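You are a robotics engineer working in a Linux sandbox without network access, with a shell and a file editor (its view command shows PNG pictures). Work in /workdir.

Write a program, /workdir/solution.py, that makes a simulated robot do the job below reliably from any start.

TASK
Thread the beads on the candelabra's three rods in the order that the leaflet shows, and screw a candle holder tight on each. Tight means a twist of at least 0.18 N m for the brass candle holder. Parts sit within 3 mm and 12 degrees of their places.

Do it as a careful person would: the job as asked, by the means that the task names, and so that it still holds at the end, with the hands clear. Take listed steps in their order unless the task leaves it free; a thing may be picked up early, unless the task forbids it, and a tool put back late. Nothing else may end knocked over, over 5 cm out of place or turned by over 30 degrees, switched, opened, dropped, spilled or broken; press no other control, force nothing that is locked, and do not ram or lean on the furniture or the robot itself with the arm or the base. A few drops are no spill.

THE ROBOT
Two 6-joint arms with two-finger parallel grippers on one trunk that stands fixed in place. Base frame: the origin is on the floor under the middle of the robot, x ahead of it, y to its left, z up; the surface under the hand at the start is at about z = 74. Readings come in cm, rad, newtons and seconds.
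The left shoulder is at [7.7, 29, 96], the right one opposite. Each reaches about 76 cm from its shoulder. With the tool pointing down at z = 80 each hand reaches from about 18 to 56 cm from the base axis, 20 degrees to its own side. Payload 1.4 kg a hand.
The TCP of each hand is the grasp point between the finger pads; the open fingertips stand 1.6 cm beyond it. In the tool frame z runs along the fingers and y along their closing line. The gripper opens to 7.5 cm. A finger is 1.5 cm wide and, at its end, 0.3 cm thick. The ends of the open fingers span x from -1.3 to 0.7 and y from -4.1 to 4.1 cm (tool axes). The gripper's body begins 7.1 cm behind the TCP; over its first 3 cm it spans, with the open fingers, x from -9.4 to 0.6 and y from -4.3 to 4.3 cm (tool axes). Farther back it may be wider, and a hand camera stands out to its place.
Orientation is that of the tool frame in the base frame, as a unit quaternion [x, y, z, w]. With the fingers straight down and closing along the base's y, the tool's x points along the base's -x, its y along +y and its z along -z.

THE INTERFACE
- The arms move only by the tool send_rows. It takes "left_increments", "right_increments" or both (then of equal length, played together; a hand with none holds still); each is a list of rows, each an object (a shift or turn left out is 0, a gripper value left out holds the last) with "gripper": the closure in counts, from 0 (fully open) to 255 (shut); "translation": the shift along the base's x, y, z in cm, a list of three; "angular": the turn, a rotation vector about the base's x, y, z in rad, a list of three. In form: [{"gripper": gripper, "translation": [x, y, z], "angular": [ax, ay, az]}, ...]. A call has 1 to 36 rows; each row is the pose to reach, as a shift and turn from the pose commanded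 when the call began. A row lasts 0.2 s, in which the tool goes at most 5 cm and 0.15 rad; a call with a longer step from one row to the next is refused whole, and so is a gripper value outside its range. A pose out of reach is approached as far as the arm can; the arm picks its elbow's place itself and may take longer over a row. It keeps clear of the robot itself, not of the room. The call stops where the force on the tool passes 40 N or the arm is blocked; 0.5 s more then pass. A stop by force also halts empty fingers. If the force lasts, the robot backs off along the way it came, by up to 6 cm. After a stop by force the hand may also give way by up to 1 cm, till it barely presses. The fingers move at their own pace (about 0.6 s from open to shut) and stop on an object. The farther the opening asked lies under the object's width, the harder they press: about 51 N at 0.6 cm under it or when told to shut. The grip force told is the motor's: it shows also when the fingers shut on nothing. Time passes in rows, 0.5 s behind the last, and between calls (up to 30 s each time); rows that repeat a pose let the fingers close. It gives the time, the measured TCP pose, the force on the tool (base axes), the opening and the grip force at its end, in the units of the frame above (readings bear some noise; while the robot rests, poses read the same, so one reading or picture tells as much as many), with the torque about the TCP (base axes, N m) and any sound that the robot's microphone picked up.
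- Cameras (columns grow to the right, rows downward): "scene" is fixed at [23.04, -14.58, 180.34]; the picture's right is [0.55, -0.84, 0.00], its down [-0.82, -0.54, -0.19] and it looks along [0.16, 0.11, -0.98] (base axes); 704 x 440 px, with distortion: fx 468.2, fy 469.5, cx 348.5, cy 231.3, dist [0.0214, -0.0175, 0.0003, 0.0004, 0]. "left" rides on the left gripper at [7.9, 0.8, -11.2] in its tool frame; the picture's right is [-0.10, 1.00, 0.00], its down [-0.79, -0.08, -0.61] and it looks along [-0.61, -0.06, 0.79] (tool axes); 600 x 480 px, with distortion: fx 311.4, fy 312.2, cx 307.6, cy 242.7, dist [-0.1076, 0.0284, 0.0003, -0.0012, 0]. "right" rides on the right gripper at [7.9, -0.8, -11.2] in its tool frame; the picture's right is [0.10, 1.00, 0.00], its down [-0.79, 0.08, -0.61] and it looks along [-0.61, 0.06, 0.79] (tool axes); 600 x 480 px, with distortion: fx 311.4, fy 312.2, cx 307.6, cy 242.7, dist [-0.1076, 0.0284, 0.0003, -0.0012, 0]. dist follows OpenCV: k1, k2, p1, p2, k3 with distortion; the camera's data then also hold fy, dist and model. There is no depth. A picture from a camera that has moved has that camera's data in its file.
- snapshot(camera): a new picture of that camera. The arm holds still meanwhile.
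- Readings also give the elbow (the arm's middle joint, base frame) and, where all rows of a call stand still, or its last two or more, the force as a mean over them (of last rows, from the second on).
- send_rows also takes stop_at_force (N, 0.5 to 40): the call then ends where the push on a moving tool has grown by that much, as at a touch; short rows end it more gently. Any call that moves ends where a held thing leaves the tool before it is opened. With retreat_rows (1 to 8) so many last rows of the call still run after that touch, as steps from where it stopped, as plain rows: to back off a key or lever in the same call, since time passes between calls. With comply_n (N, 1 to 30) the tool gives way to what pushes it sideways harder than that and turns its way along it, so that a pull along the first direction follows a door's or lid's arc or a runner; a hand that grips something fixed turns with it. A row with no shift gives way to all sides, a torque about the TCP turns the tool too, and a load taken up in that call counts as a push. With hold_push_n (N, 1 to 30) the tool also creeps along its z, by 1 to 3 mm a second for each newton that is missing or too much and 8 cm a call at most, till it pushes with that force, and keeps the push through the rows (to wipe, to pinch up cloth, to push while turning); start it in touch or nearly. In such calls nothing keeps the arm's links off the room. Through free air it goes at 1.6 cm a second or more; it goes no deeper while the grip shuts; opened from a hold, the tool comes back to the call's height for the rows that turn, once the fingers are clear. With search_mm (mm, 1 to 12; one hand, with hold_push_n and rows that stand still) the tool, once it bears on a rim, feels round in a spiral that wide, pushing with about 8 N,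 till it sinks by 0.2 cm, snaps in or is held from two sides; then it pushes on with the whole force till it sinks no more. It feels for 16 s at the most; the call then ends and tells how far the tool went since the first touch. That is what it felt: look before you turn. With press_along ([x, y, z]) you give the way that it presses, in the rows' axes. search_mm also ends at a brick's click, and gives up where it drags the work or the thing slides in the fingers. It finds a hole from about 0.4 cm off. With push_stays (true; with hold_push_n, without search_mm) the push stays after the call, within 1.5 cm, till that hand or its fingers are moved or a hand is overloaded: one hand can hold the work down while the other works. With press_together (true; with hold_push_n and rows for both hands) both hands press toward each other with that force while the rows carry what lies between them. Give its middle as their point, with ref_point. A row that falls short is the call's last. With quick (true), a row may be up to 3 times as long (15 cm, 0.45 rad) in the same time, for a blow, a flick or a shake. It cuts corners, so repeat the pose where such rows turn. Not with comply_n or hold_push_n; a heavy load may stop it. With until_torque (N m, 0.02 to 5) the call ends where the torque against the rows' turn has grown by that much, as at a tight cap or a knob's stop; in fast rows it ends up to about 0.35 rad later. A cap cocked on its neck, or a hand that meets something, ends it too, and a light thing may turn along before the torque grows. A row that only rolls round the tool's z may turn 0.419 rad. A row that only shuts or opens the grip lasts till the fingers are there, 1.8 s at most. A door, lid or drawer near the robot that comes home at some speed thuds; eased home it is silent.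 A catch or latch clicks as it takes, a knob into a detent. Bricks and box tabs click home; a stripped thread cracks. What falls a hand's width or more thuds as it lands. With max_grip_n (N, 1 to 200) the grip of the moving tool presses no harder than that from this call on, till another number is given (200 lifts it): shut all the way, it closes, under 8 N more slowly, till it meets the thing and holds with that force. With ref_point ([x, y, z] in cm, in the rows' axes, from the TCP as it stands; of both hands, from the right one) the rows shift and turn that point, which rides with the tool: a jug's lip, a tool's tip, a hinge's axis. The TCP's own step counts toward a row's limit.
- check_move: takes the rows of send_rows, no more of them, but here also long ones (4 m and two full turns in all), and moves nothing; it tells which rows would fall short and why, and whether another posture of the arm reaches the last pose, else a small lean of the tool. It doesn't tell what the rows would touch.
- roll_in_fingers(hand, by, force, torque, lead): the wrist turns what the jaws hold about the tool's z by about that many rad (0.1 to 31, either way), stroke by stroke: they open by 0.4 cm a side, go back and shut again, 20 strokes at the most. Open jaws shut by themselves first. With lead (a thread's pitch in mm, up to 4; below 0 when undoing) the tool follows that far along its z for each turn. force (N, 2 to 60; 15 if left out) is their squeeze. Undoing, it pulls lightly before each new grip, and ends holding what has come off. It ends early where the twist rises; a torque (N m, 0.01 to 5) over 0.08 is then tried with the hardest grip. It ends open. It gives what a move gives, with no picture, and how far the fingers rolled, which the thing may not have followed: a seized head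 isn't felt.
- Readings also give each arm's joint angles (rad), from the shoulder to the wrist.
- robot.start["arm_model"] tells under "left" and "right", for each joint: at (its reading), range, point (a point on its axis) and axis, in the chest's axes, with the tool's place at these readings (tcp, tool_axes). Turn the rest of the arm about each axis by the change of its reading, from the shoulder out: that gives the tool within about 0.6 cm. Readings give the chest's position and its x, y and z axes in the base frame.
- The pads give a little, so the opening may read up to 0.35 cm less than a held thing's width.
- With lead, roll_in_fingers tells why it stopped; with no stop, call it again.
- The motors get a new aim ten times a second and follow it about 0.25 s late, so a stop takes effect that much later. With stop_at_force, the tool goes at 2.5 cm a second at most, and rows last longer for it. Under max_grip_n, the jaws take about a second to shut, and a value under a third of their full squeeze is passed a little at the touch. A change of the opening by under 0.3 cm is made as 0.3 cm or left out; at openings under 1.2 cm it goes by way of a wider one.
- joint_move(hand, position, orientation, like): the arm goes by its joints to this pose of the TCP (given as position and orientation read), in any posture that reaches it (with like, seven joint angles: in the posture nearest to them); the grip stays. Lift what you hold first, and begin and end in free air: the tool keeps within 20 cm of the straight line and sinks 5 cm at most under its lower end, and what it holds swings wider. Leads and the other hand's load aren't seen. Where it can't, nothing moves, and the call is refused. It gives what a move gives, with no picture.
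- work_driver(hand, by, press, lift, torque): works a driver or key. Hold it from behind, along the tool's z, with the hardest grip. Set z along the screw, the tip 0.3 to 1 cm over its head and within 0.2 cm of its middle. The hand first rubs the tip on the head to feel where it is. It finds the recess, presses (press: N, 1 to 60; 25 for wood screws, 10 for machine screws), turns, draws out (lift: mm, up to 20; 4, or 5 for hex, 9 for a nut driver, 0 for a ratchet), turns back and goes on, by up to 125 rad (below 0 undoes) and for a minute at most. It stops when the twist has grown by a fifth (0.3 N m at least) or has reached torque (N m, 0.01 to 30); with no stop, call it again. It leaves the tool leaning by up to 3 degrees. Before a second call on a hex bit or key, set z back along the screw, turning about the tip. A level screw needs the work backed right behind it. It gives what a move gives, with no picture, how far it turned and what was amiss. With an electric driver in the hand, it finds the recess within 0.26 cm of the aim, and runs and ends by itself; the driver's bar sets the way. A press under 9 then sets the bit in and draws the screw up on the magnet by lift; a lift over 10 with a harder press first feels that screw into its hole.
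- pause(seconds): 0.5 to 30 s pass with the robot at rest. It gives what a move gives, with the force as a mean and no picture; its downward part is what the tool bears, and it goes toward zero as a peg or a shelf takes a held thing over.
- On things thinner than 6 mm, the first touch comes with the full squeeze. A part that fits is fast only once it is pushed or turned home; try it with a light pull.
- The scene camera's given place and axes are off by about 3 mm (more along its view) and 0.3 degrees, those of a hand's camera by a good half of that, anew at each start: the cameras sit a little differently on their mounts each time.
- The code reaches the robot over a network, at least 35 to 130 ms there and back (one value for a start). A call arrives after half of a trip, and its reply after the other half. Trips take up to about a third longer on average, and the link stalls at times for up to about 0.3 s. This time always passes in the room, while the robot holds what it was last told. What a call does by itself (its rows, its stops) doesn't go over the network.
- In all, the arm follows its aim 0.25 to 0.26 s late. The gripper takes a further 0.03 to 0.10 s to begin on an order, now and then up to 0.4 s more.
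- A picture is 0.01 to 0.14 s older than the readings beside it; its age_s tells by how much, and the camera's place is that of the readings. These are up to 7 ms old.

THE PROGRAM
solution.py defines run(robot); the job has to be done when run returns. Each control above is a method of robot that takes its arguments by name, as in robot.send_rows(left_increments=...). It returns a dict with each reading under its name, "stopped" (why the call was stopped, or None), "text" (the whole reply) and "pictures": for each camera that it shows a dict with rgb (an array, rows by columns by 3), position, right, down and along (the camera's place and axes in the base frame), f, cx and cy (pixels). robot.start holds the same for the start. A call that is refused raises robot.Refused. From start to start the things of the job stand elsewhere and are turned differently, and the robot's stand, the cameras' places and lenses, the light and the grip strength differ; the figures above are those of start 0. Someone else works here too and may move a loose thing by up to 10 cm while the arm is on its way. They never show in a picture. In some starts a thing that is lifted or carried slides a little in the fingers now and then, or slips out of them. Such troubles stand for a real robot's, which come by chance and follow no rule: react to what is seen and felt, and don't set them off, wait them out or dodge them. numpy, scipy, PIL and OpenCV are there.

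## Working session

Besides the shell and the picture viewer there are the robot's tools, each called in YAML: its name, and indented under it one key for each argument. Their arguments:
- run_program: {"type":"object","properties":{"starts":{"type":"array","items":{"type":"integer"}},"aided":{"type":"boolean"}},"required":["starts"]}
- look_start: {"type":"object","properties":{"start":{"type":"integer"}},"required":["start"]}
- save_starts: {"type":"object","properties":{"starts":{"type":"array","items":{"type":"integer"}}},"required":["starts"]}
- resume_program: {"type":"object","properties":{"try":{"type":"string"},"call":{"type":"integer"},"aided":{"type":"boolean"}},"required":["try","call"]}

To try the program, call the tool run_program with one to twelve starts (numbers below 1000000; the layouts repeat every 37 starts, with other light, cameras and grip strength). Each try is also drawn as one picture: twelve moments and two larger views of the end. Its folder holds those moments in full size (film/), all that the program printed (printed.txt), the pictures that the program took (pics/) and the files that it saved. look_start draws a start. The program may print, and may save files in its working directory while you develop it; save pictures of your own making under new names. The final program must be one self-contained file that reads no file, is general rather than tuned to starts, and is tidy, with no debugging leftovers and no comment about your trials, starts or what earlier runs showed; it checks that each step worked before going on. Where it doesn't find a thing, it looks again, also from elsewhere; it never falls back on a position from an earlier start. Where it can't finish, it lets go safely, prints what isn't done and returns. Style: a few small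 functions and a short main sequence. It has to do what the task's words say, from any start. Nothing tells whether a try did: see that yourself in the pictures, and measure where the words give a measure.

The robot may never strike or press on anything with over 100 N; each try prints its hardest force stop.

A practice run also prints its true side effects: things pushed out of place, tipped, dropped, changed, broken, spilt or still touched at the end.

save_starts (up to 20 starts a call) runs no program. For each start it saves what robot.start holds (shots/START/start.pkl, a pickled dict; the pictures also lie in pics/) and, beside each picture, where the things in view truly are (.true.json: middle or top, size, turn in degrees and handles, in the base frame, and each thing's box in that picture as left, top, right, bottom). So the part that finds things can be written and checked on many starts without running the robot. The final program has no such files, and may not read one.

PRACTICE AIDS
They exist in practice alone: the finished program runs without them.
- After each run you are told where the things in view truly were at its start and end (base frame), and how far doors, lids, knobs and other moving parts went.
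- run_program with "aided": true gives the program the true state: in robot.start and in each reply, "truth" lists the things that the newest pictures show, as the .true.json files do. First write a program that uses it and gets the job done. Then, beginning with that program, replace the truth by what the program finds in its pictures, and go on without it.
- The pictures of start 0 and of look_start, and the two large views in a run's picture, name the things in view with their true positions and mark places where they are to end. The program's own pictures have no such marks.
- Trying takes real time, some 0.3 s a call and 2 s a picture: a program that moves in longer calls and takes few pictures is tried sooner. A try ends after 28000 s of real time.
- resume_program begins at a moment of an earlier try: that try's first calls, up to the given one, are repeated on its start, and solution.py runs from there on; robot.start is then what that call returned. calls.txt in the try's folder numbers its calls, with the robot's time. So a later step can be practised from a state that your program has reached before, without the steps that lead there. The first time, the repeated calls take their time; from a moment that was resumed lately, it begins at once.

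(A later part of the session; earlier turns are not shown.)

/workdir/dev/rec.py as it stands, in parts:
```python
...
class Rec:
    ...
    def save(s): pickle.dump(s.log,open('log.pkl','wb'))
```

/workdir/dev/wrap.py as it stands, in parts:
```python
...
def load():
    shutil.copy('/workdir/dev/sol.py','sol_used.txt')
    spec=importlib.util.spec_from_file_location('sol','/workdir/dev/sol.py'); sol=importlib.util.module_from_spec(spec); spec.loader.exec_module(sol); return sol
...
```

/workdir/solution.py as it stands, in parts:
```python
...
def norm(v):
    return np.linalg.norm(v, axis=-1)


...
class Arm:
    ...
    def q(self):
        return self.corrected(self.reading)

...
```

```bash
cd /workdir && tail -220 solution.py
```

```text
        if len(postures):
            self.travel(arm, postures[np.argsort(norm(postures - q))[min(skip, len(postures) - 1)]])

    def on_tip(self, arm, rod, R):
        """The TCP's place with the held part's foot on a rod's tip. Outlines put that part a little too far away."""
        return self.stand.tip(rod) - arm.held.kind.bottom * UP - R @ arm.held.p + 0.08 * arm.held.kind.radius * ahead(R)

    def hover(self, arm, rod, R, nudge):
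        """Bring the held part just over a rod's tip, steering by pictures. Gives the TCP's place at the touch."""
        for looks in range(4):
            self.look_at_stand(arm)
            p = self.on_tip(arm, rod, R) + nudge * ahead(R)
            if looks and norm((arm.pose[0] - p - 0.5 * UP) * [1, 1, 0.3]) < 0.15:
                break
            arm.settle(p + 0.5 * UP, R)
        return p

    def sinks(self, arm, rod, p, R):
        """Let the held part sink onto a rod's tip, and tell whether it is then felt and seen to be on.

        The thread sets a candle holder in line with the rod; one that stands askew has missed it.
        """
        holder = arm.held.kind is HOLDER
        enough, depth = (0.27, 0.48) if holder else (0.68, 1.0)
        if arm.feel_down(p, R, depth) < enough:
            return False
        arm.held.doubt(0, 0.05 * holder)
        self.look_at_stand(arm)
        sunk = self.on_tip(arm, rod, arm.pose[1]) + 0.2 * ahead(R) - arm.pose[0]
        askew = holder and not -2.2 * DEG < lean_for(arm.held.axis) - lean_for(self.stand.R[:, 2] @ arm.pose[1]) < 1.8 * DEG
        return norm(sunk[:2]) < 0.55 and sunk[2] > 0.8 * enough and not askew

    def enter(self, arm, rod, R, stroke=0.0):
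        """Get the held part onto a rod, and with a stroke onto its thread, trying nearby places if need be."""
        self.attempt, self.offered = (self.on_tip(arm, rod, R), R), True
        self.stand.rest()
        self.come_near(arm, self.stand.tip(rod) - 5.5 * UP, arm.linkage.joints(*self.attempt))
        self.look_at_stand(arm)
        self.travel(arm, arm.joints(self.on_tip(arm, rod, R) + 1.5 * UP, R))
        for nudge in NUDGES:
            p = self.hover(arm, rod, R, nudge)
            if self.sinks(arm, rod, p, R) and (not stroke or catches_thread(arm, stroke)):
                return
            arm.go([arm.joints(np.r_[arm.pose[0][:2], p[2] + 1], R)], 1)
            if stroke:
                self.check_hold(arm, arm.view())
                R = axes_along(R @ arm.held.axis).T @ R
        raise Trouble(f"a {arm.held.kind.name} would not go on its rod")

    def thread(self, arm, rod, R):
        """Thread the held bead, take it down the rod while the hand can follow freely, and let it slide home."""
        self.enter(arm, rod, R)
        top, p = self.on_tip(arm, rod, R)[2], arm.pose[0]
        way = p - np.arange(1, p[2] - top + self.stand.TIPS[rod, 2] - self.stand.filled(rod) - 3)[:, None] * UP
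        q, balls = arm.linkage.joints(way, R), hand_balls(arm.hand, arm.opening + 1.3)
        free = (self.things(arm, rod).gap(q, balls) > 0.7) & (self.things(arm).gap(q, balls[PAST_FINGERS]) > 0.7)
        for place in way[np.cumprod(free) > 0]:
            arm.slide(place, R, 0.5)
            if norm((arm.pose[0] - place) * [1, 1, 0.6]) > 0.35:
                break
        self.release(arm)
        arm.slide(np.r_[p[:2], top + 1], R, 1.0)
        self.back_off(arm)

    def start_holder(self, arm, rod, R, stroke):
        self.enter(arm, rod, R, stroke)
        self.release(arm)
        arm.withdraw()

    def is_on(self, arm, kind, rod):
        """Look whether a part has come to lie on top of a rod's stack, and if so note it."""
        for skip in (0, 40, 120):
            self.come_near(arm, self.stand.next_on(rod, kind).p, arm.q, skip)
            view = self.look_at_stand(arm, self.stand.next_on(rod, kind))
            if self.stand.shows_next(view, rod, kind):
                self.stand.add(rod, kind)
                return True
        return False

    def advance(self, kind, rod):
        """Take a part, unless one is held, and put it on the rod, or down on a spot if it needs another grip."""
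        arm, relays = next((arm for arm in self.arms if arm.held), None), None
        if not arm:
            (_, arm, part, R, handle), relays = self.choose(kind, rod)
            plain = part.upright and self.level(part.p) == MAT and not behind_trunk(arm, part.p, R)
            if not plain and all(norm(part.p - place) > 4 for place in self.inspected):
                return self.inspect(part)
            self.pick(arm, part, R, handle)
        R = level_axes(arm.held)
        costs = self.rod_costs(arm, kind, rod, R, arm.held.p)[1]
        cost, heading, stroke = best_stroke(costs) if kind is HOLDER else (costs.min(), costs.argmin(), 0)
        if relays or cost > 12 or self.offered:
            return self.put_down(arm, relays or self.relay_costs(kind, self.onward_costs(kind, rod)))
        if kind is HOLDER:
            self.start_holder(arm, rod, R[heading], stroke)
        else:
            self.thread(arm, rod, R[heading])
        if not self.is_on(arm, kind, rod):
            raise Trouble(f"the {kind.name} is not seen on its rod")

    def twist(self, arm, pivot, p, R, angles, push, torque):
        """Grip a candle holder, turn it until it resists with a torque, and let go. Tells if it did, and the angle."""
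        arm.grip(0)
        if abs(arm.opening + 0.15 - HOLDER.width) > 0.3:
            raise Trouble("the fingers missed the candle holder")
        if push:
            arm.swing(pivot, p, R, [0, 0], push)
        resisted = arm.swing(pivot, p, R, angles, push, until_torque=torque)
        turned = wrap(bearing(R[:, 1]) - bearing(arm.pose[1][:, 1]))
        if push and not resisted:
            arm.swing(pivot, p, R, [-turned])
        arm.grip(3.8)
        return resisted, turned

    def tighten(self, rod):
        """Screw a candle holder down, and twist it until it gives no more while the hand presses the candelabra down."""
        holder = self.stand.topmost(rod)
        liking = 3 * (LEANS[:, None] - 25 * DEG) ** 2
        (cost, start, stroke), arm = min(((best_stroke(self.grips(arm, holder, GRID, CUP, rod)[1] + liking), arm)
                                          for arm in self.arms), key=lambda found: found[0][0])
        if cost == np.inf:
            raise Trouble("no arm can turn the candle holder")
        R = GRID[start]
        p, snug, push, total = self.reach_for(arm, holder, R, CUP, rod), False, 7, 0
        for _ in range(int(45 / stroke) + 6):
            if snug:
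                snug, turned = self.twist(arm, holder.p, p, R, arc(0, -0.5, 0.03), push, TIGHT)
                if snug and turned < 0.13:
                    self.stand.screwed_down(rod)
                    return arm.withdraw()
                if not snug:
                    self.look_at_stand(arm)
                    push = 13
            else:
                snug, turned = self.twist(arm, holder.p, p, R, arc(0, -stroke, 0.14 if total < 18 else 0.08), 0, SNUG)
            p, total = p - turned / (2 * np.pi) * PITCH * UP, total + turned
            arm.swing(holder.p, p, R, arc(-turned, 0, 0.14))
            arm.settle(p, R, 0.15, 2)
        raise Trouble("a candle holder does not get tight")

    def back_off(self, arm):
        """Go straight up until the hand is clear of the things, or as high as the arm reaches."""
        if arm.opening < 0.8 or arm.squeeze > 5 and not arm.held:
            self.release(arm)
        p, R = arm.pose
        q = arm.linkage.joints(p + np.arange(0, 15, 0.5)[:, None] * UP, R)
        gaps = np.minimum(self.obstacles(arm).gap(q, arm.balls()), 2.0)
        if gaps.argmax():
            arm.go(q[1:gaps.argmax() + 1])

    def recover(self, kind, rod):
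        """After a trouble: get clear, and find out anew where things are."""
        self.failures, self.attempt = self.failures + [self.attempt] * bool(self.attempt), None
        for arm in self.arms:
            self.back_off(arm)
        if self.lost:
            self.survey()
        if self.suspect:
            self.inspect(self.suspect)
        nearer = min(self.arms, key=lambda arm: norm(arm.linkage.shoulder - self.stand.tip(rod)))
        if self.missing(kind) > 0 and not (self.offered and self.is_on(nearer, kind, rod)):
            self.survey()

    def put_on(self, kind, rod):
        """Put a part on a rod, and screw it tight if it is a candle holder, recovering from troubles on the way."""
        self.failures, self.inspected, self.offered, self.surveys = [], [], False, 0
        stack, before, trouble = self.stand.stacks[rod], len(self.stand.stacks[rod]), None
        for _ in range(24):
            try:
                if trouble:
                    self.stand.keep(rod, before)
                    self.recover(kind, rod)
                    trouble = None
                if len(stack) == before:
                    self.advance(kind, rod)
                if len(stack) > before:
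                    return kind is HOLDER and self.tighten(rod)
            except Trouble as error:
                trouble = error
                if self.surveys > 12:
                    break
        raise trouble or Trouble(f"could not bring a {kind.name} to its rod")

    def take_stock(self):
        """Survey the table, and again if something has not been found."""
        for tries_left in (2, 1, 0):
            try:
                self.survey()
                if tries_left < 2 or not any(self.missing(kind) > 0 for kind in KINDS):
                    return
            except Trouble:
                if not tries_left:
                    raise

    def clear_away(self):
        """Set down what is still held, and take both hands away from the work."""
        for arm in self.arms:
            with contextlib.suppress(Trouble):
                self.back_off(arm)
                if arm.held:
                    self.put_down(arm, self.relay_costs(arm.held.kind, self.onward_costs(arm.held.kind, MIDDLE)))
        for arm in 2 * self.arms:
            with contextlib.suppress(Trouble):
                self.back_off(arm)
                self.park(arm)


def run(robot):
    job, to_do = Job(robot), list(STEPS)
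    try:
        job.take_stock()
        while to_do:
            job.put_on(*to_do[0])
            to_do.pop(0)
    except Trouble as trouble:
        print(f"Stopped because {trouble}. Not done:")
        for kind, rod in to_do:
            print(f"  {kind.name} on the {('left', 'middle', 'right')[rod]} rod")
    finally:
        job.clear_away()
```

```bash
cd /workdir && python3 -c "
from PIL import Image
for s in (186,187,188,193):
    im=Image.open(f'runs/037_start{s}/film.png'); print(s, im.size)
    import glob
    f=sorted(glob.glob(f'runs/037_start{s}/film/*.png'))[-1]; print(Image.open(f).size)
"; cat runs/037_start*/printed.txt | wc -c; for d in runs/037_start*; do cmp $d/solution.py solution.py; done
```

```text
186 (1280, 1000)
(640, 400)
187 (1280, 1000)
(640, 400)
188 (1280, 1000)
(640, 400)
193 (1280, 1000)
(640, 400)
0
```

View /workdir/runs/037_start188/film.png

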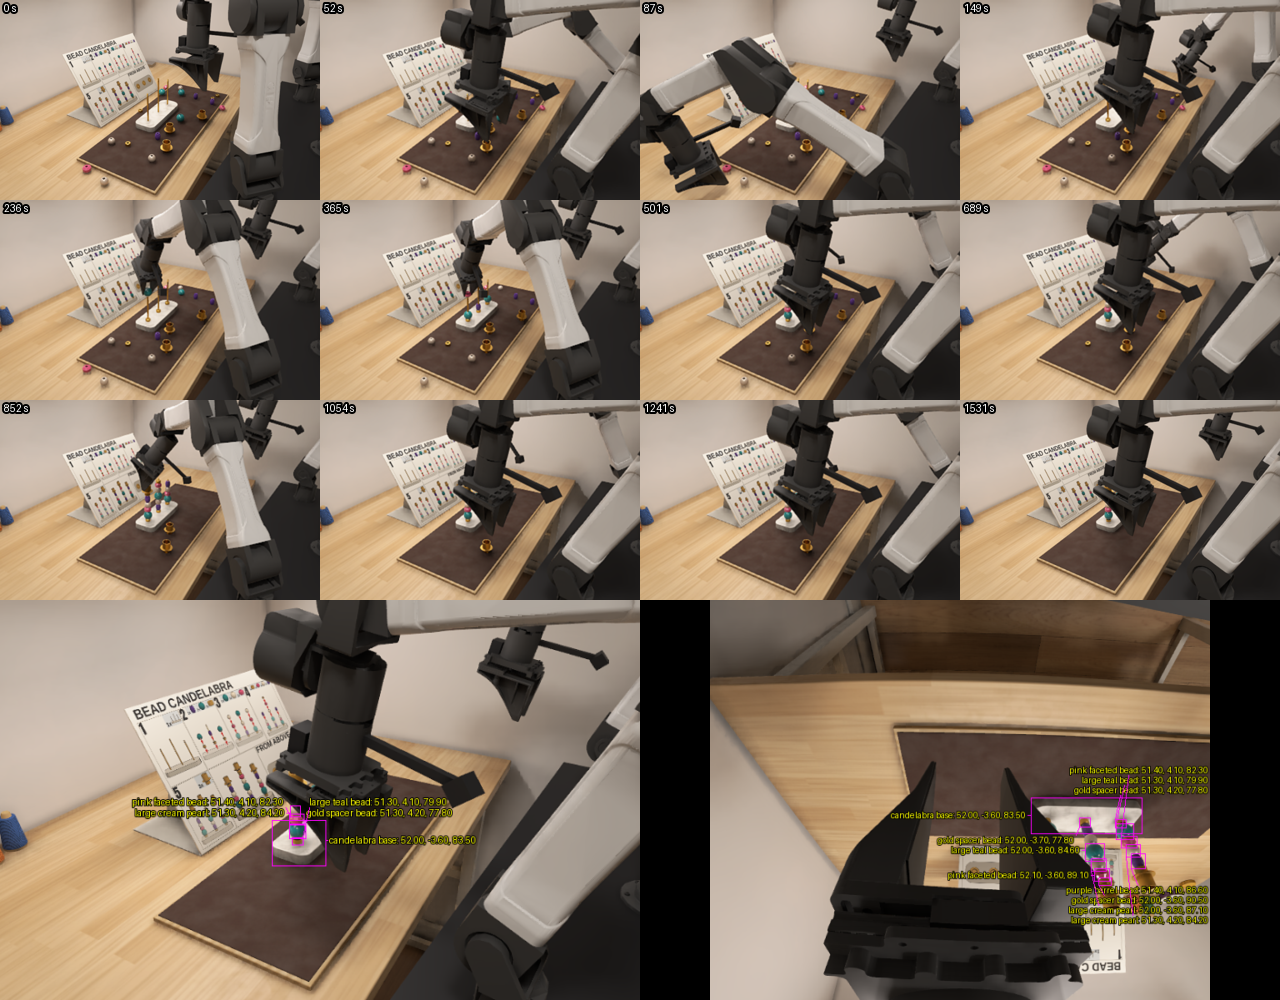

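```bash
cd /workdir && python3 - <<'E'
from PIL import Image, ImageDraw
import glob, os
rows=[]
for s in (186,187,188,193):
    fs=sorted(glob.glob(f'runs/037_start{s}/pics/*.png'), key=lambda f:int(os.path.basename(f).split('_')[0]))
    print(s,[os.path.basename(f) for f in fs[-8:]])
    rows.append((s,[fs[-6],fs[-5],fs[-4]]))
W=Image.new('RGB',(3*600,4*480))
for r,(s,fs) in enumerate(rows):
    for c,f in enumerate(fs):
        im=Image.open(f).convert('RGB').rotate(180)
        ImageDraw.Draw(im).text((5,5),f'{s} {os.path.basename(f)}',fill=(255,255,0))
        W.paste(im,(600*c,480*r))
W.save('pics/last_hand_037.png')
E
```

```text
186 ['1162_left.png', '1164_left.png', '1167_left.png', '1177_left.png', '1184_left.png', '1186_left.png', '1188_left.png', '1192_left.png']
187 ['1146_right.png', '1148_right.png', '1153_right.png', '1159_right.png', '1166_right.png', '1168_right.png', '1170_right.png', '1172_right.png']
188 ['1115_right.png', '1117_right.png', '1121_right.png', '1127_right.png', '1134_right.png', '1137_right.png', '1139_right.png', '1143_right.png']
193 ['1074_left.png', '1076_left.png', '1080_left.png', '1086_left.png', '1093_left.png', '1095_left.png', '1098_left.png', '1101_left.png']
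```

View /workdir/pics/last_hand_037.png

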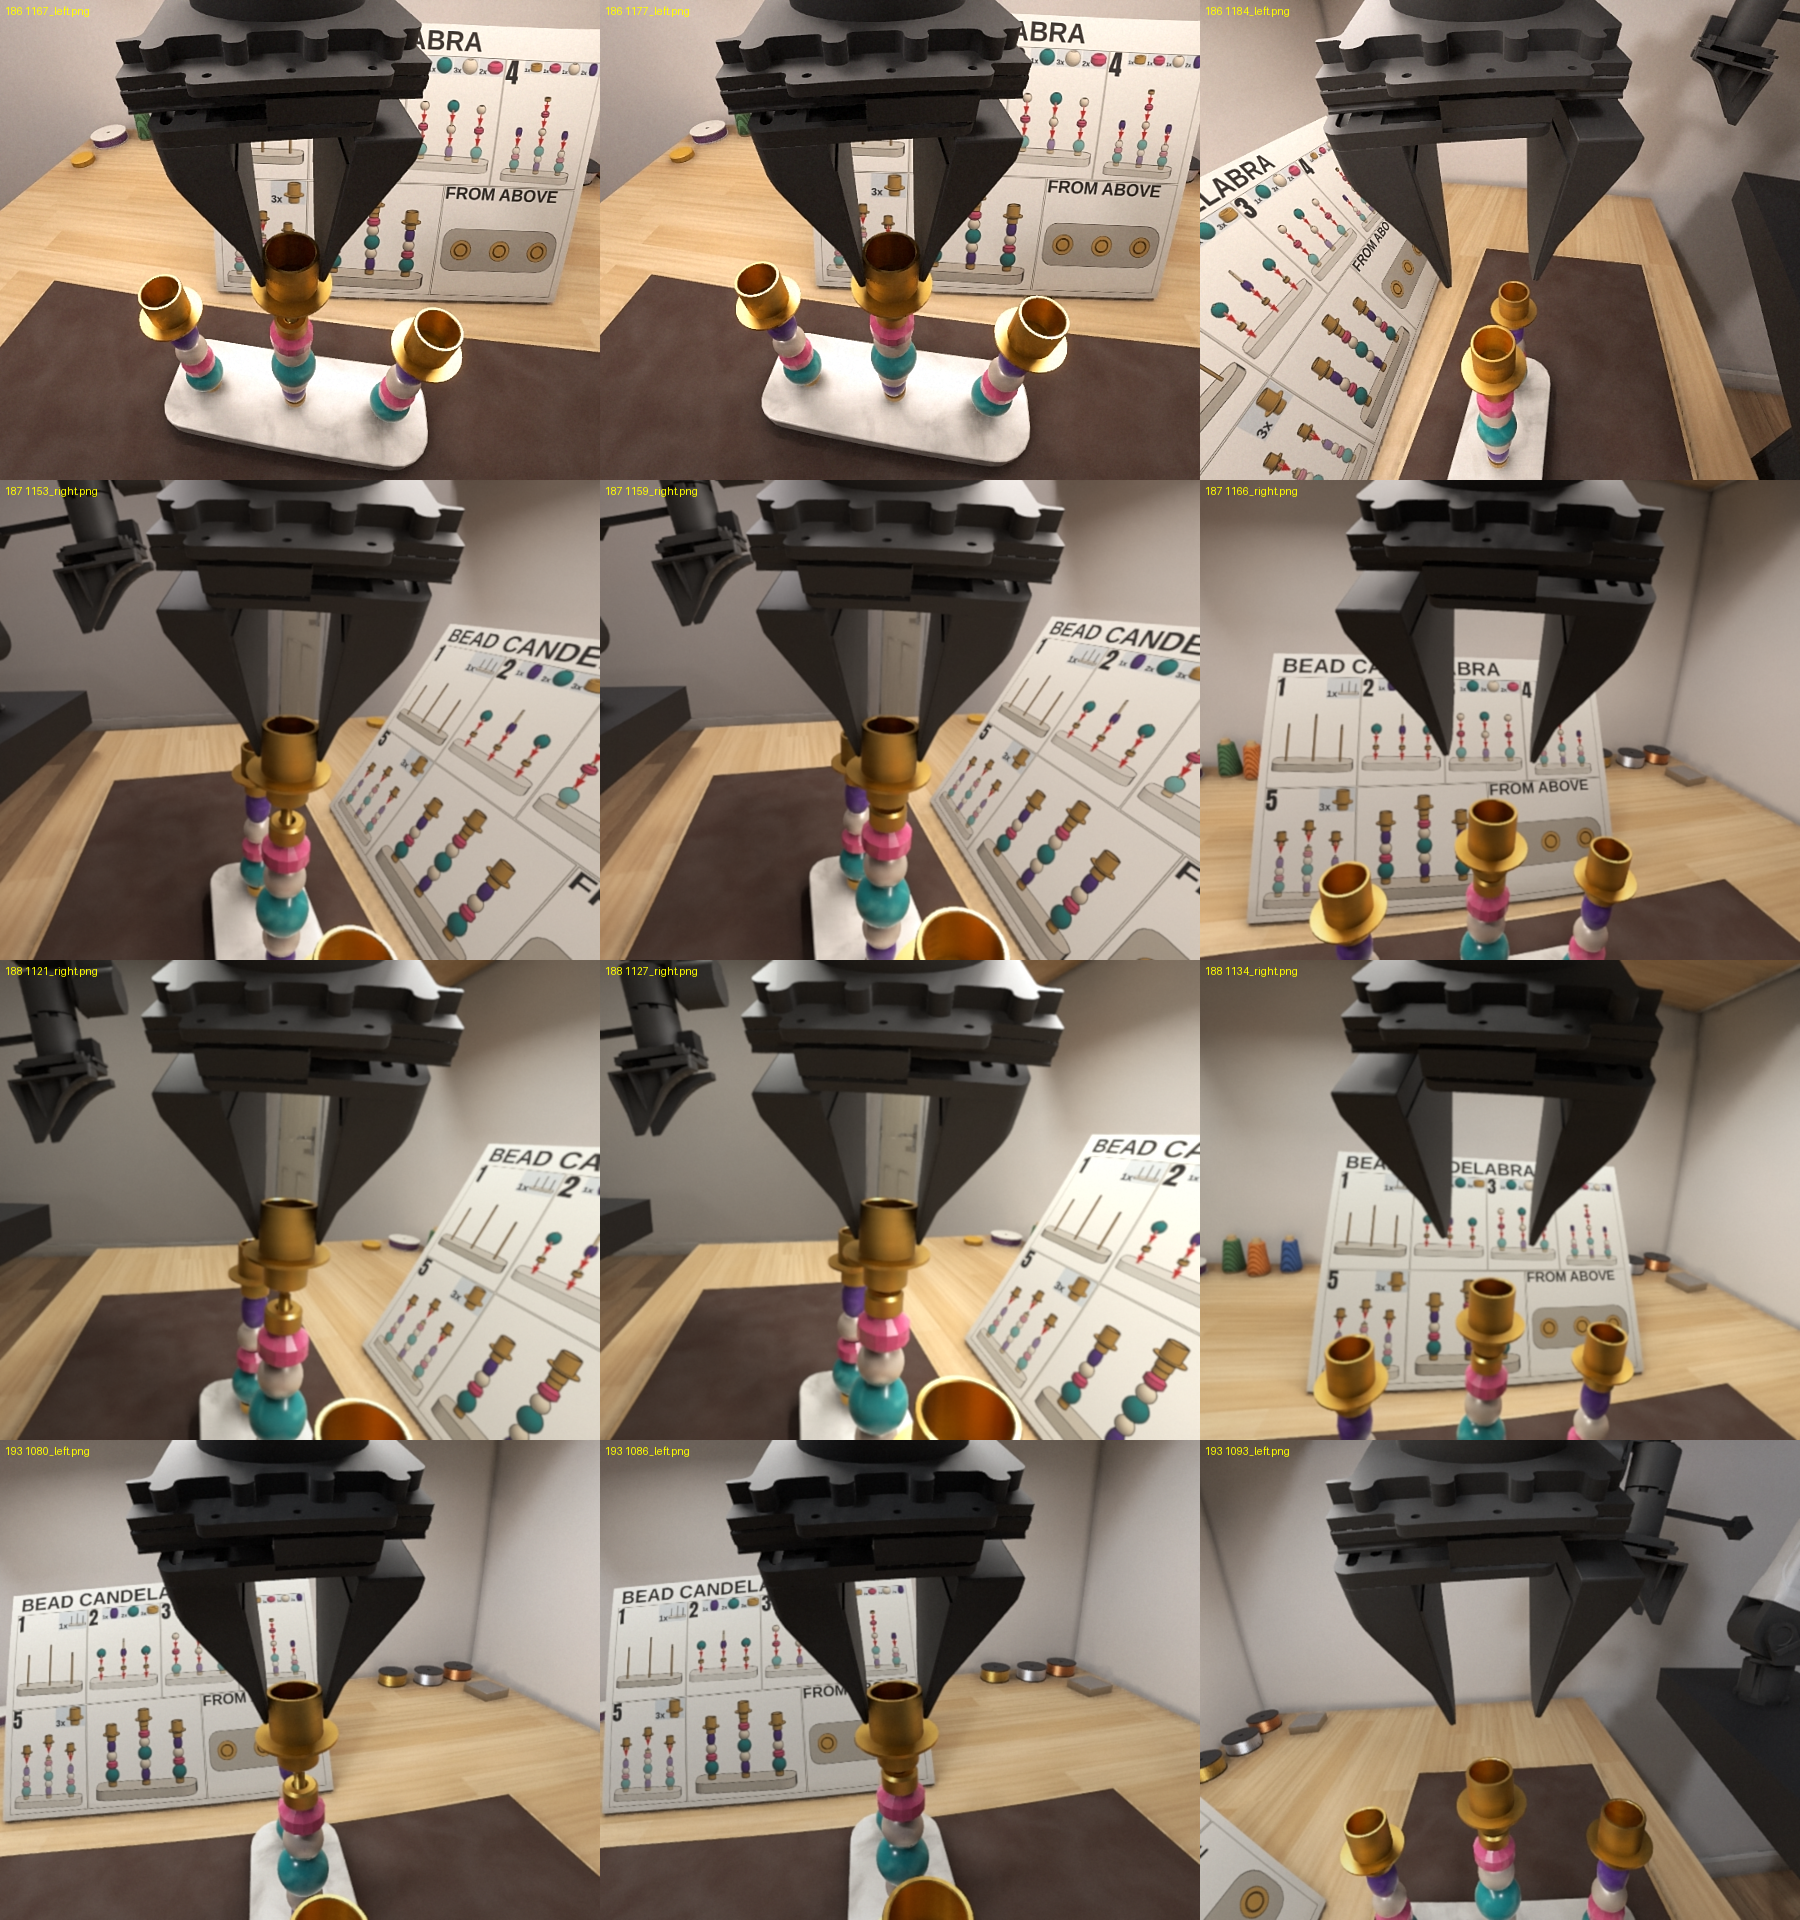

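```bash
cd /workdir && grep -n "scene" solution.py; grep -n "def survey" -A42 solution.py; grep -n "self.lost" solution.py; for d in runs/037_start*; do echo "$d calls=$(wc -l < $d/calls.txt) end=$(tail -1 $d/calls.txt | cut -d' ' -f2) scene: $(ls $d/pics | grep 'scene.png' | sed 's/_scene.png//' | sort -n | tr '\n' ' ')"; done; cat runs/037_start*/calls.txt | cut -d' ' -f4- | sort | uniq -c | sort -rn | head
```

```text
1088:    def survey(self):
1089-        """Find everything. The first survey also calibrates the arms."""
1090-        self.surveys += 1
1091-        views = [view for arm in sorted(self.arms, key=lambda arm: -norm(arm.q - arm.parked)) for view in self.overview(arm)]
1092-        if not self.calibrated:
1093-            for arm in self.arms:
1094-                arm.wood = wood_tint([view for view in views if view.arm is arm])
1095-            calibrate(self.arms, Sightings(views), (0.15, 0.1, 0.06, 0.03, 0.02))
1096-        board = self.board or Board(views)
1097-        self.stand.find(views, board)
1098-        self.board = board
1099-        strayed = [kind for kind in KINDS if self.calibrated and self.missing(kind) > 0]
1100-        self.note(self.loose_parts(Sightings(views), strayed))
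1101-        targets = [part.p for part in self.parts] + [self.stand.p + self.stand.R @ [x, y, 0] for x in (-6, 6) for y in (-13, 13)]
1102-        if self.calibrated:
1103-            targets += list(board.middle + MAT * UP + self.random.uniform(-1, 1, (40, 3)) * [24, 50, 0] @ board.axes.T)
1104-        for arm in sorted(self.arms, key=lambda arm: -norm(arm.q - arm.parked)):
1105-            views += self.close_views(arm, self.viewpoints(arm, targets), 6 if self.calibrated else 10)
1106-        seen = Sightings(views)
1107-        if not self.calibrated:
1108-            calibrate(self.arms, seen, (0.03, 0.02, 0.012), board)
1109-        self.stand.find(views, board)
1110-        self.note(self.loose_parts(seen, strayed))
1111-        self.lost, self.calibrated = False, True
1112-
1113-    def missing(self, kind):
1114-        known = [part.kind for part in self.parts + [arm.held for arm in self.arms if arm.held]]
1115-        known += [placed for stack in self.stand.stacks for placed, _ in stack]
1116-        return [needed for needed, _ in STEPS].count(kind) - known.count(kind)
1117-
1118-    def note(self, found):
1119-        """Note the parts just seen, and keep earlier ones unless these take their place or make up their number."""
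1120-        earlier, self.parts = self.parts, list(found)
1121-        for old in earlier:
1122-            if self.missing(old.kind) > 0 and all(norm(new.p - old.p) > 1.8 for new in found):
1123-                self.parts.append(old)
1124-
1125-    def inspect(self, part):
1126-        """Look from several sides at where a part should be, and note what lies there."""
1127-        self.suspect, self.inspected = None, self.inspected + [part.p]
1128-        arm, postures = max(((arm, self.viewpoints(arm, [part.p])) for arm in self.arms), key=lambda found: len(found[1]))
1129-        strayed = [part.kind] if self.level(part.p) == MARBLE else []
1130-        found = self.loose_parts(Sightings(self.close_views(arm, postures, 4)), strayed)
1003:        self.lost = self.offered = False  # whether a new survey is due, and a part was held over its rod
1111:        self.lost, self.calibrated = False, True
1274:            self.lost = True
1394:            self.lost = True
1556:        if self.lost:
runs/037_start185 calls=1149 end=1418.5 scene: 000 
runs/037_start186 calls=1223 end=1572.7 scene: 000 
runs/037_start187 calls=1202 end=1536.7 scene: 000 
runs/037_start188 calls=1188 end=1530.8 scene: 000 
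runs/037_start189 calls=1020 end=1307.9 scene: 000 
runs/037_start190 calls=1116 end=1476.5 scene: 000 
runs/037_start191 calls=1297 end=1669.8 scene: 000 
runs/037_start192 calls=1102 end=1476.5 scene: 000 
runs/037_start193 calls=1133 end=1451.9 scene: 000 
runs/037_start194 calls=1068 end=1334.1 scene: 000 
runs/037_start196 calls=1162 end=1513.5 scene: 000 
runs/037_start314 calls=1322 end=1678.4 scene: 000 
  10845 send_rows
   3137 snapshot
```

```bash
cd /workdir && sed -n 1040,1087p solution.py; sed -n 1262,1282p solution.py; sed -n 1384,1398p solution.py; python3 - <<'E'
import glob, json, os, numpy as np
for d in sorted(glob.glob('runs/037_start*')):
    fs=sorted([f for f in glob.glob(d+'/pics/*.json') if 'scene' not in f and 'true' not in f], key=lambda f:int(os.path.basename(f).split('_')[0]))
    P=[]
    for f in fs:
        j=json.load(open(f)); n,c=os.path.basename(f)[:-5].split('_')
        P.append((int(n),c,np.array(j['position']),np.array(j['along'])))
    P=[p for p in P if p[0]>0]
    first={c:[p for p in P if p[1]==c][:2] for c in ('left','right')}
    again=[(p[0],p[1][0]) for p in P if p[0]>90 and any(np.linalg.norm(p[2]-q[2])<3 and p[3]@q[3]>0.99 for q in first[p[1]])]
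    print(d, again)
E
```

```text
        views, postures = [], list(postures)
        while postures:
            self.travel(arm, postures.pop(norm(postures - arm.q).argmin()), None if arm.held else 7.5)
            views.append(arm.view())
        return views

    def overview(self, arm):
        reach, z, lean, yaw, heading = np.transpose(LOOKOUTS) * [[1], [1], [DEG], [SIDE[arm.hand]], [SIDE[arm.hand]]]
        p = arm.linkage.shoulder * [1, 1, 0] + np.c_[reach * np.cos(yaw), reach * np.sin(yaw), z]
        return self.pictures(arm, arm.linkage.joints(p, tool(heading, lean)))

    def viewpoints(self, arm, targets, count=1500):
        """Free postures from which the camera has a clear view of one of the targets."""
        targets = np.array(targets)[self.random.integers(len(targets), size=count)]
        R = tool(bearing(targets - arm.linkage.shoulder) + self.random.uniform(-1.2, 1.2, count),
                 self.random.uniform(-25, 45, count) * DEG)
        place, axes = arm.mount
        sight = apply(R, axes @ unit([0, -0.42, 1])) * self.random.uniform(17, 28, (count, 1))
        q = arm.linkage.joints(targets - sight - apply(R, place), R)
        obstacles = self.obstacles(arm)
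        hidden = obstacles.distance(targets - sight * np.linspace(0.17, 0.6, 9)[:, None, None]).min(0) < 0.5
        return q[(obstacles.gap(q, arm.balls(7.5)) > 3) & (joint_room(q) > 0.1) & (q[:, 2] > 0.6) & ~hidden]

    def close_views(self, arm, postures, count):
        """Pictures from some of the postures, as unlike each other as can be."""
        chosen = list(postures[:1])
        while 0 < len(chosen) < min(count, len(postures)):
            chosen.append(postures[cdist(postures, chosen).min(1).argmax()])
        return self.pictures(arm, chosen)

    def level(self, place):
        return MARBLE if self.stand.outside(place) < 0 else self.board.level(place)

    def loose_parts(self, seen, strayed):
        """The parts that lie about. On the marble, where the stacks mislead the eye, only strayed kinds count."""
        parts = []
        for group, place in seen.groups(0.02, 2):
            kind, level = seen.kind_of(group), self.level(place)
            off_rods = min(norm((place - self.stand.tip(rod))[:2]) for rod in range(3)) > kind.radius + 0.9
            if level == MARBLE and not (kind in strayed and off_rods):
                continue
            lies_free = abs(place[2] - level - kind.top) < 1.1 and self.board.outside(place) < 22
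            often = len(group) > 3 or 3 * len(group) > sum(view.shows(place) for view in seen.views)
            if lies_free and often and all(norm(place - part.p) > 0.75 * (kind.radius + part.kind.radius) for part in parts):
                part, agreement = examine(seen, group, place, level)
                parts += [part] * int(agreement > 0.4)
        return parts

                    costs = costs + onward[arm][:, None]
                yield costs.min() - urgency, arm, part, GRID[cheapest(costs)], handle

    def choose(self, kind, rod):
        """The best grip on a part of a kind for a rod, and the relays if it must be set down on the way."""
        parts, onward, relays = [part for part in self.parts if part.kind is kind], self.onward_costs(kind, rod), None
        best = min(self.choices([part for part in parts if part.upright], onward), key=itemgetter(0), default=[np.inf])
        if best[0] > 12:
            relays = self.relay_costs(kind, onward)
            other = min(self.choices(parts, onward, relays), key=itemgetter(0), default=[np.inf])
            best, relays = (other, relays) if other[0] < best[0] else (best, None)
        if best[0] == np.inf:
            self.lost = True
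            raise Trouble(f"found no {kind.name} that can be taken")
        return best, relays


# ---------------------------------------------------------------- taking, threading and screwing

NUDGES = [0, -0.18, 0.18, 0, -0.38, 0.38]  # along the line of sight, where the camera judges a place worst
PITCH = 0.1
        arm.grip(arm.opening + 1.3)

    def look_at_stand(self, arm, *hiding):
        """Refit the candelabra, and the part that is held, to a new picture."""
        view = arm.view()
        if arm.held:
            self.check_hold(arm, view)
            hiding += (arm.held.moved(*arm.pose),)
        self.stand.doubt(0.12, 0.003)
        if not self.stand.fit(view, 0.5, 14, [outline for part in hiding for outline in part.outlines(view)]):
            self.lost = True
            raise Trouble("the candelabra is not where it was seen")
        return view

    def come_near(self, arm, target, q, skip=0):
runs/037_start185 []
runs/037_start186 []
runs/037_start187 [(180, 'r'), (182, 'r'), (199, 'l'), (201, 'l')]
runs/037_start188 []
runs/037_start189 []
runs/037_start190 []
runs/037_start191 []
runs/037_start192 []
runs/037_start193 [(1008, 'r'), (1010, 'r'), (1013, 'l'), (1015, 'l')]
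runs/037_start194 []
runs/037_start196 []
runs/037_start314 []
```

```bash
cd /workdir && python3 - <<'E'
from PIL import Image, ImageDraw
import glob, os
num=lambda f:int(os.path.basename(f).split('_')[0])
for s,n in ((187,180),(193,1008)):
    fs=sorted([f for f in glob.glob(f'runs/037_start{s}/pics/*.png') if 'scene' not in f], key=num)
    i=[num(f) for f in fs].index(n)
    sel=fs[i-10:i+6]
    W=Image.new('RGB',(4*480,4*384))
    for k,f in enumerate(sel):
        im=Image.open(f).convert('RGB').rotate(180).resize((480,384))
        ImageDraw.Draw(im).text((5,5),f'{s} {os.path.basename(f)}',fill=(255,255,0))
        W.paste(im,(480*(k%4),384*(k//4)))
    W.save(f'pics/resurvey_{s}.png')
E
```

```text
(no output)
```

View /workdir/pics/resurvey_187.png

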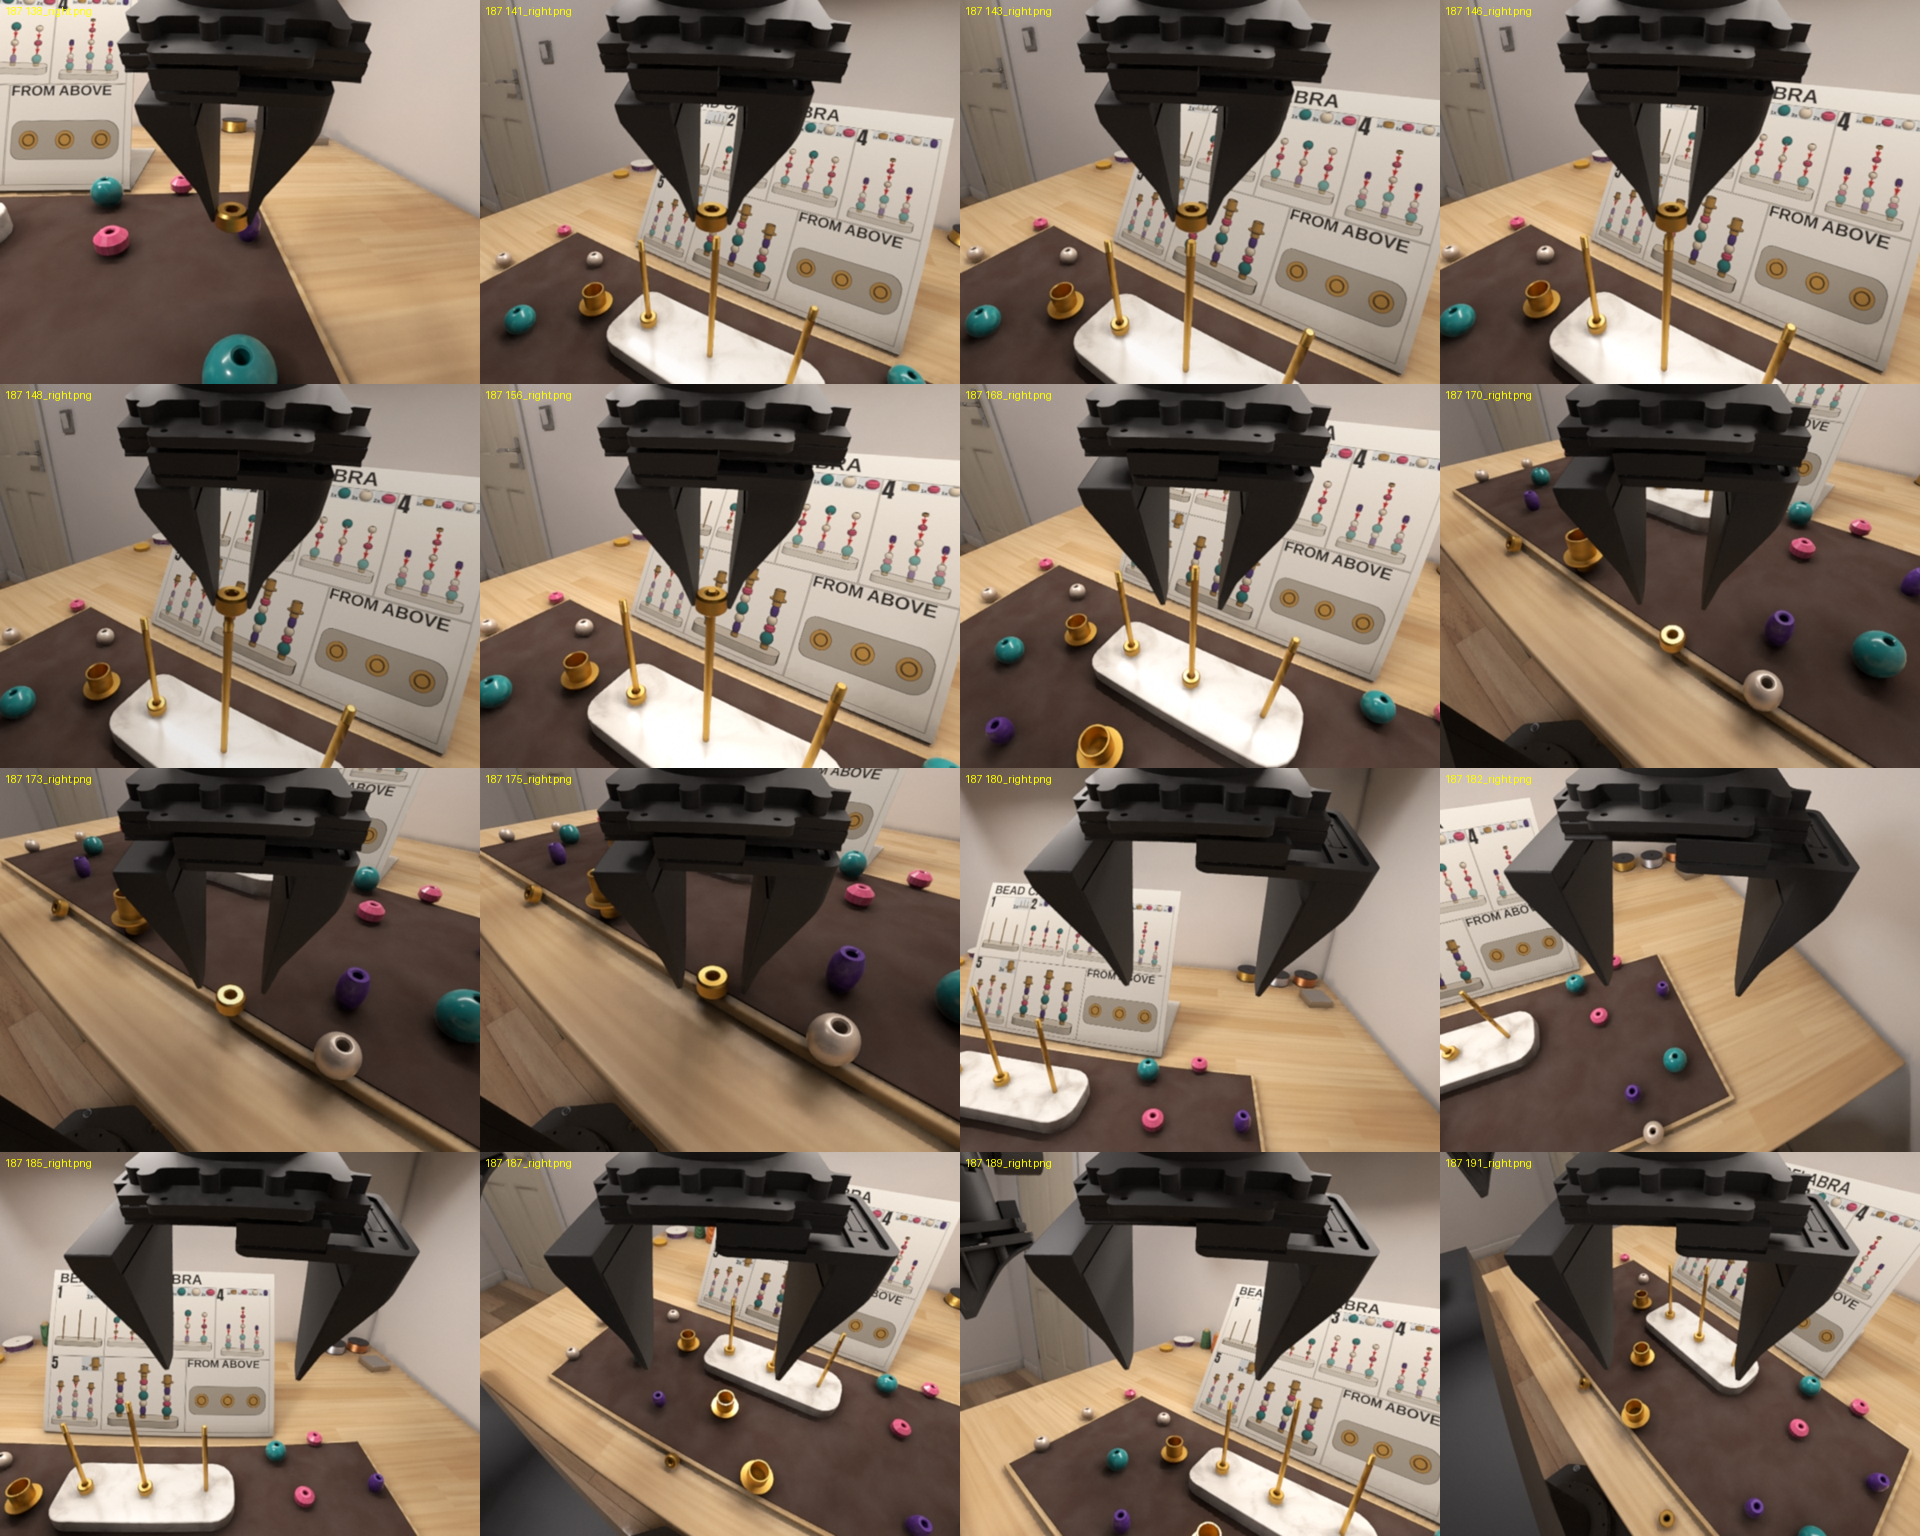

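View /workdir/pics/resurvey_193.png

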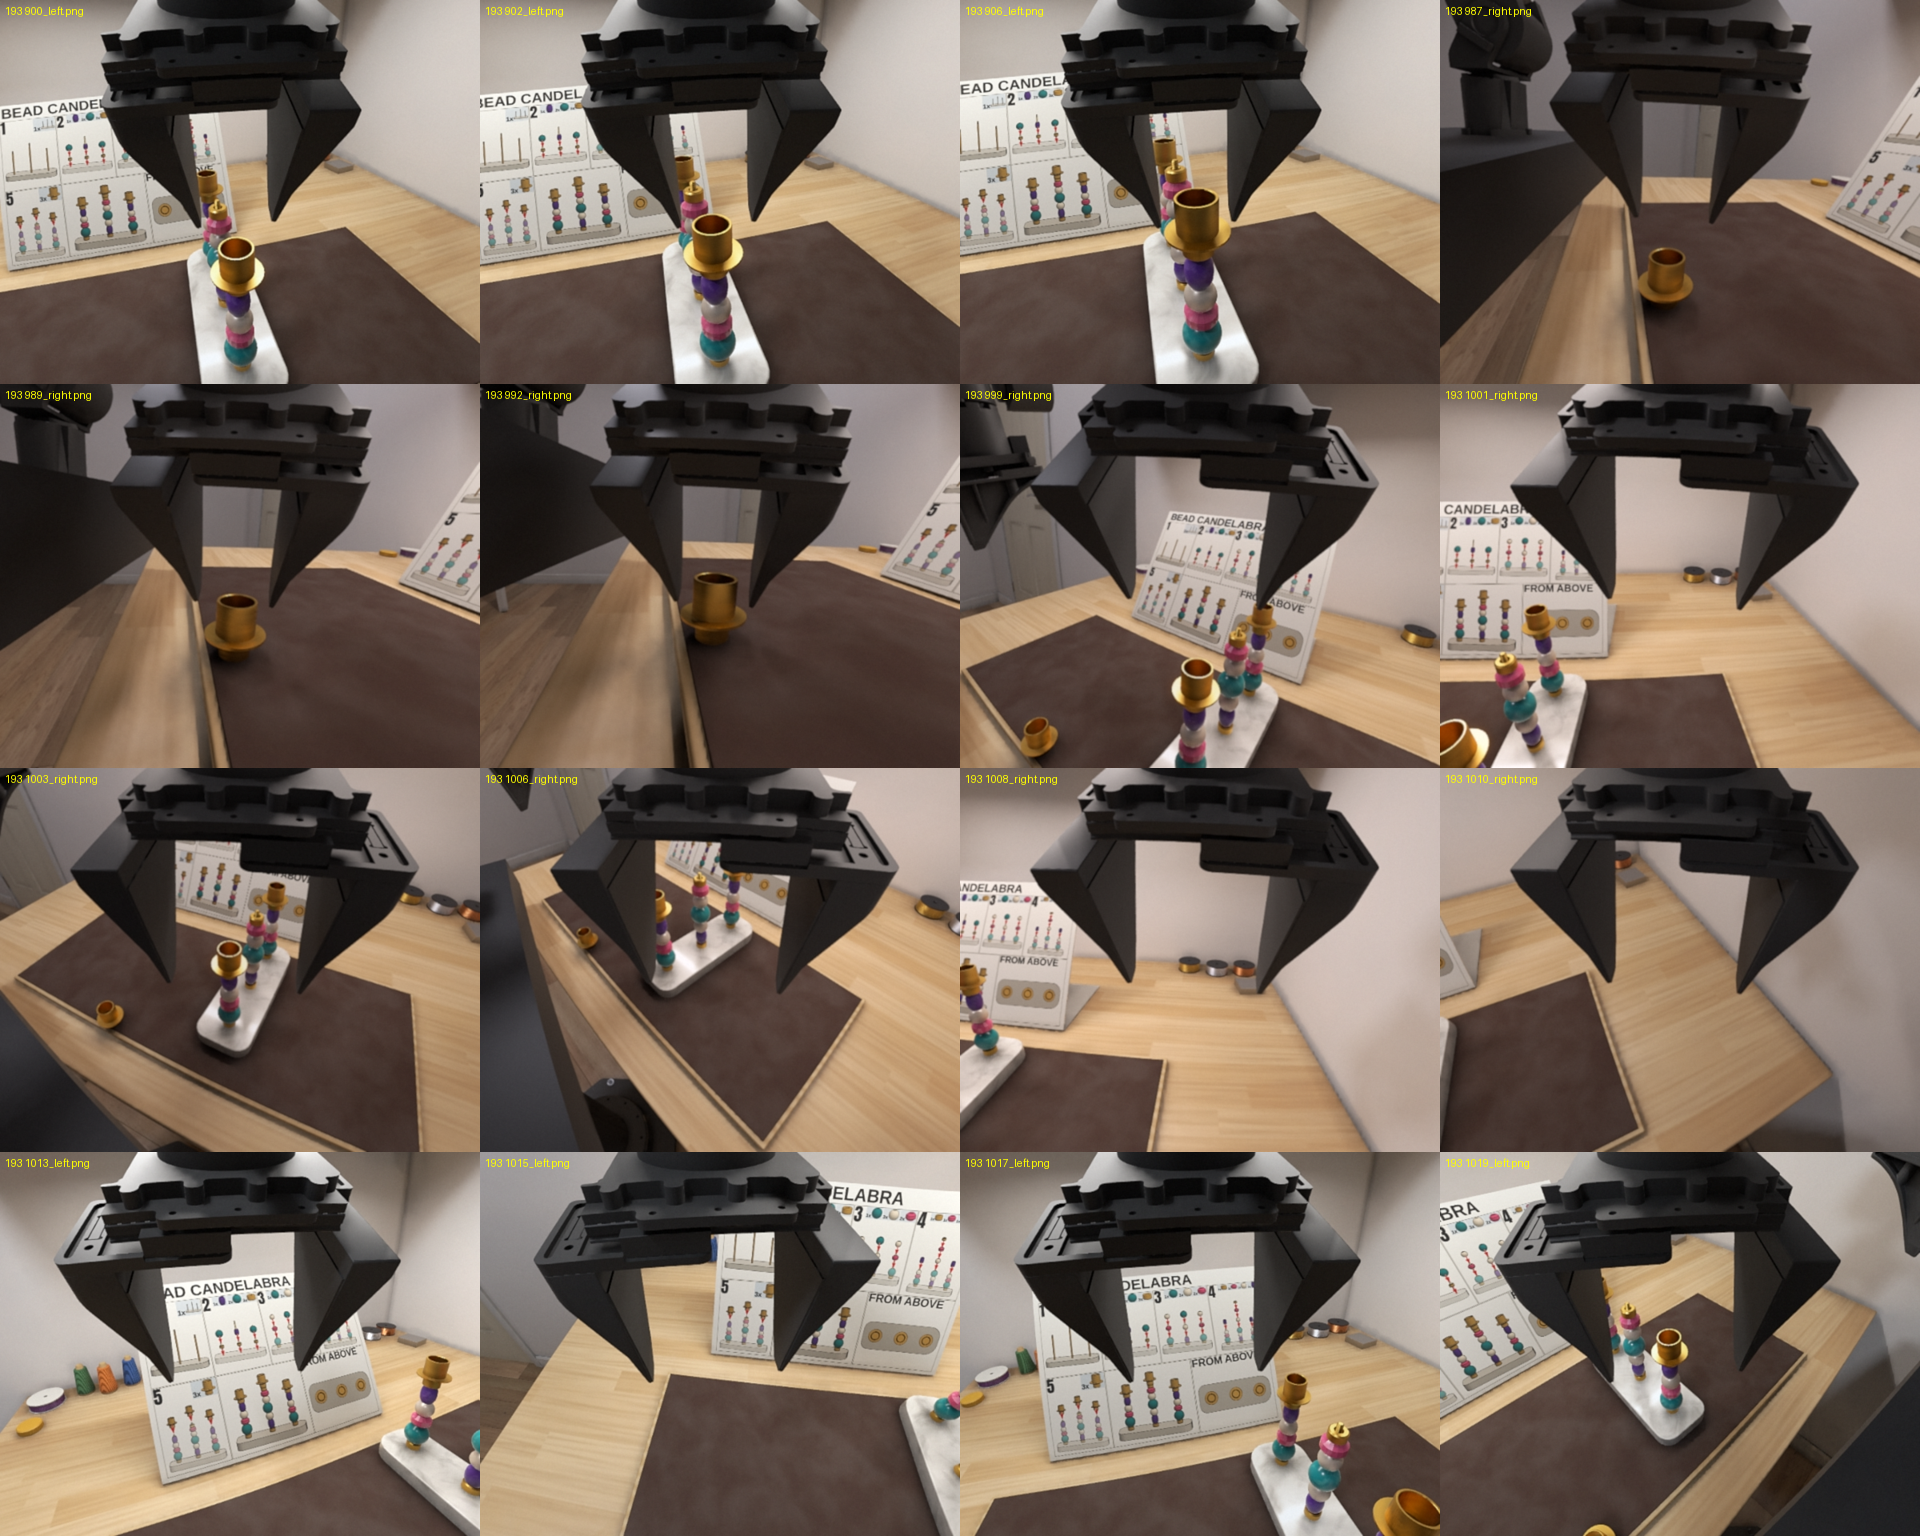

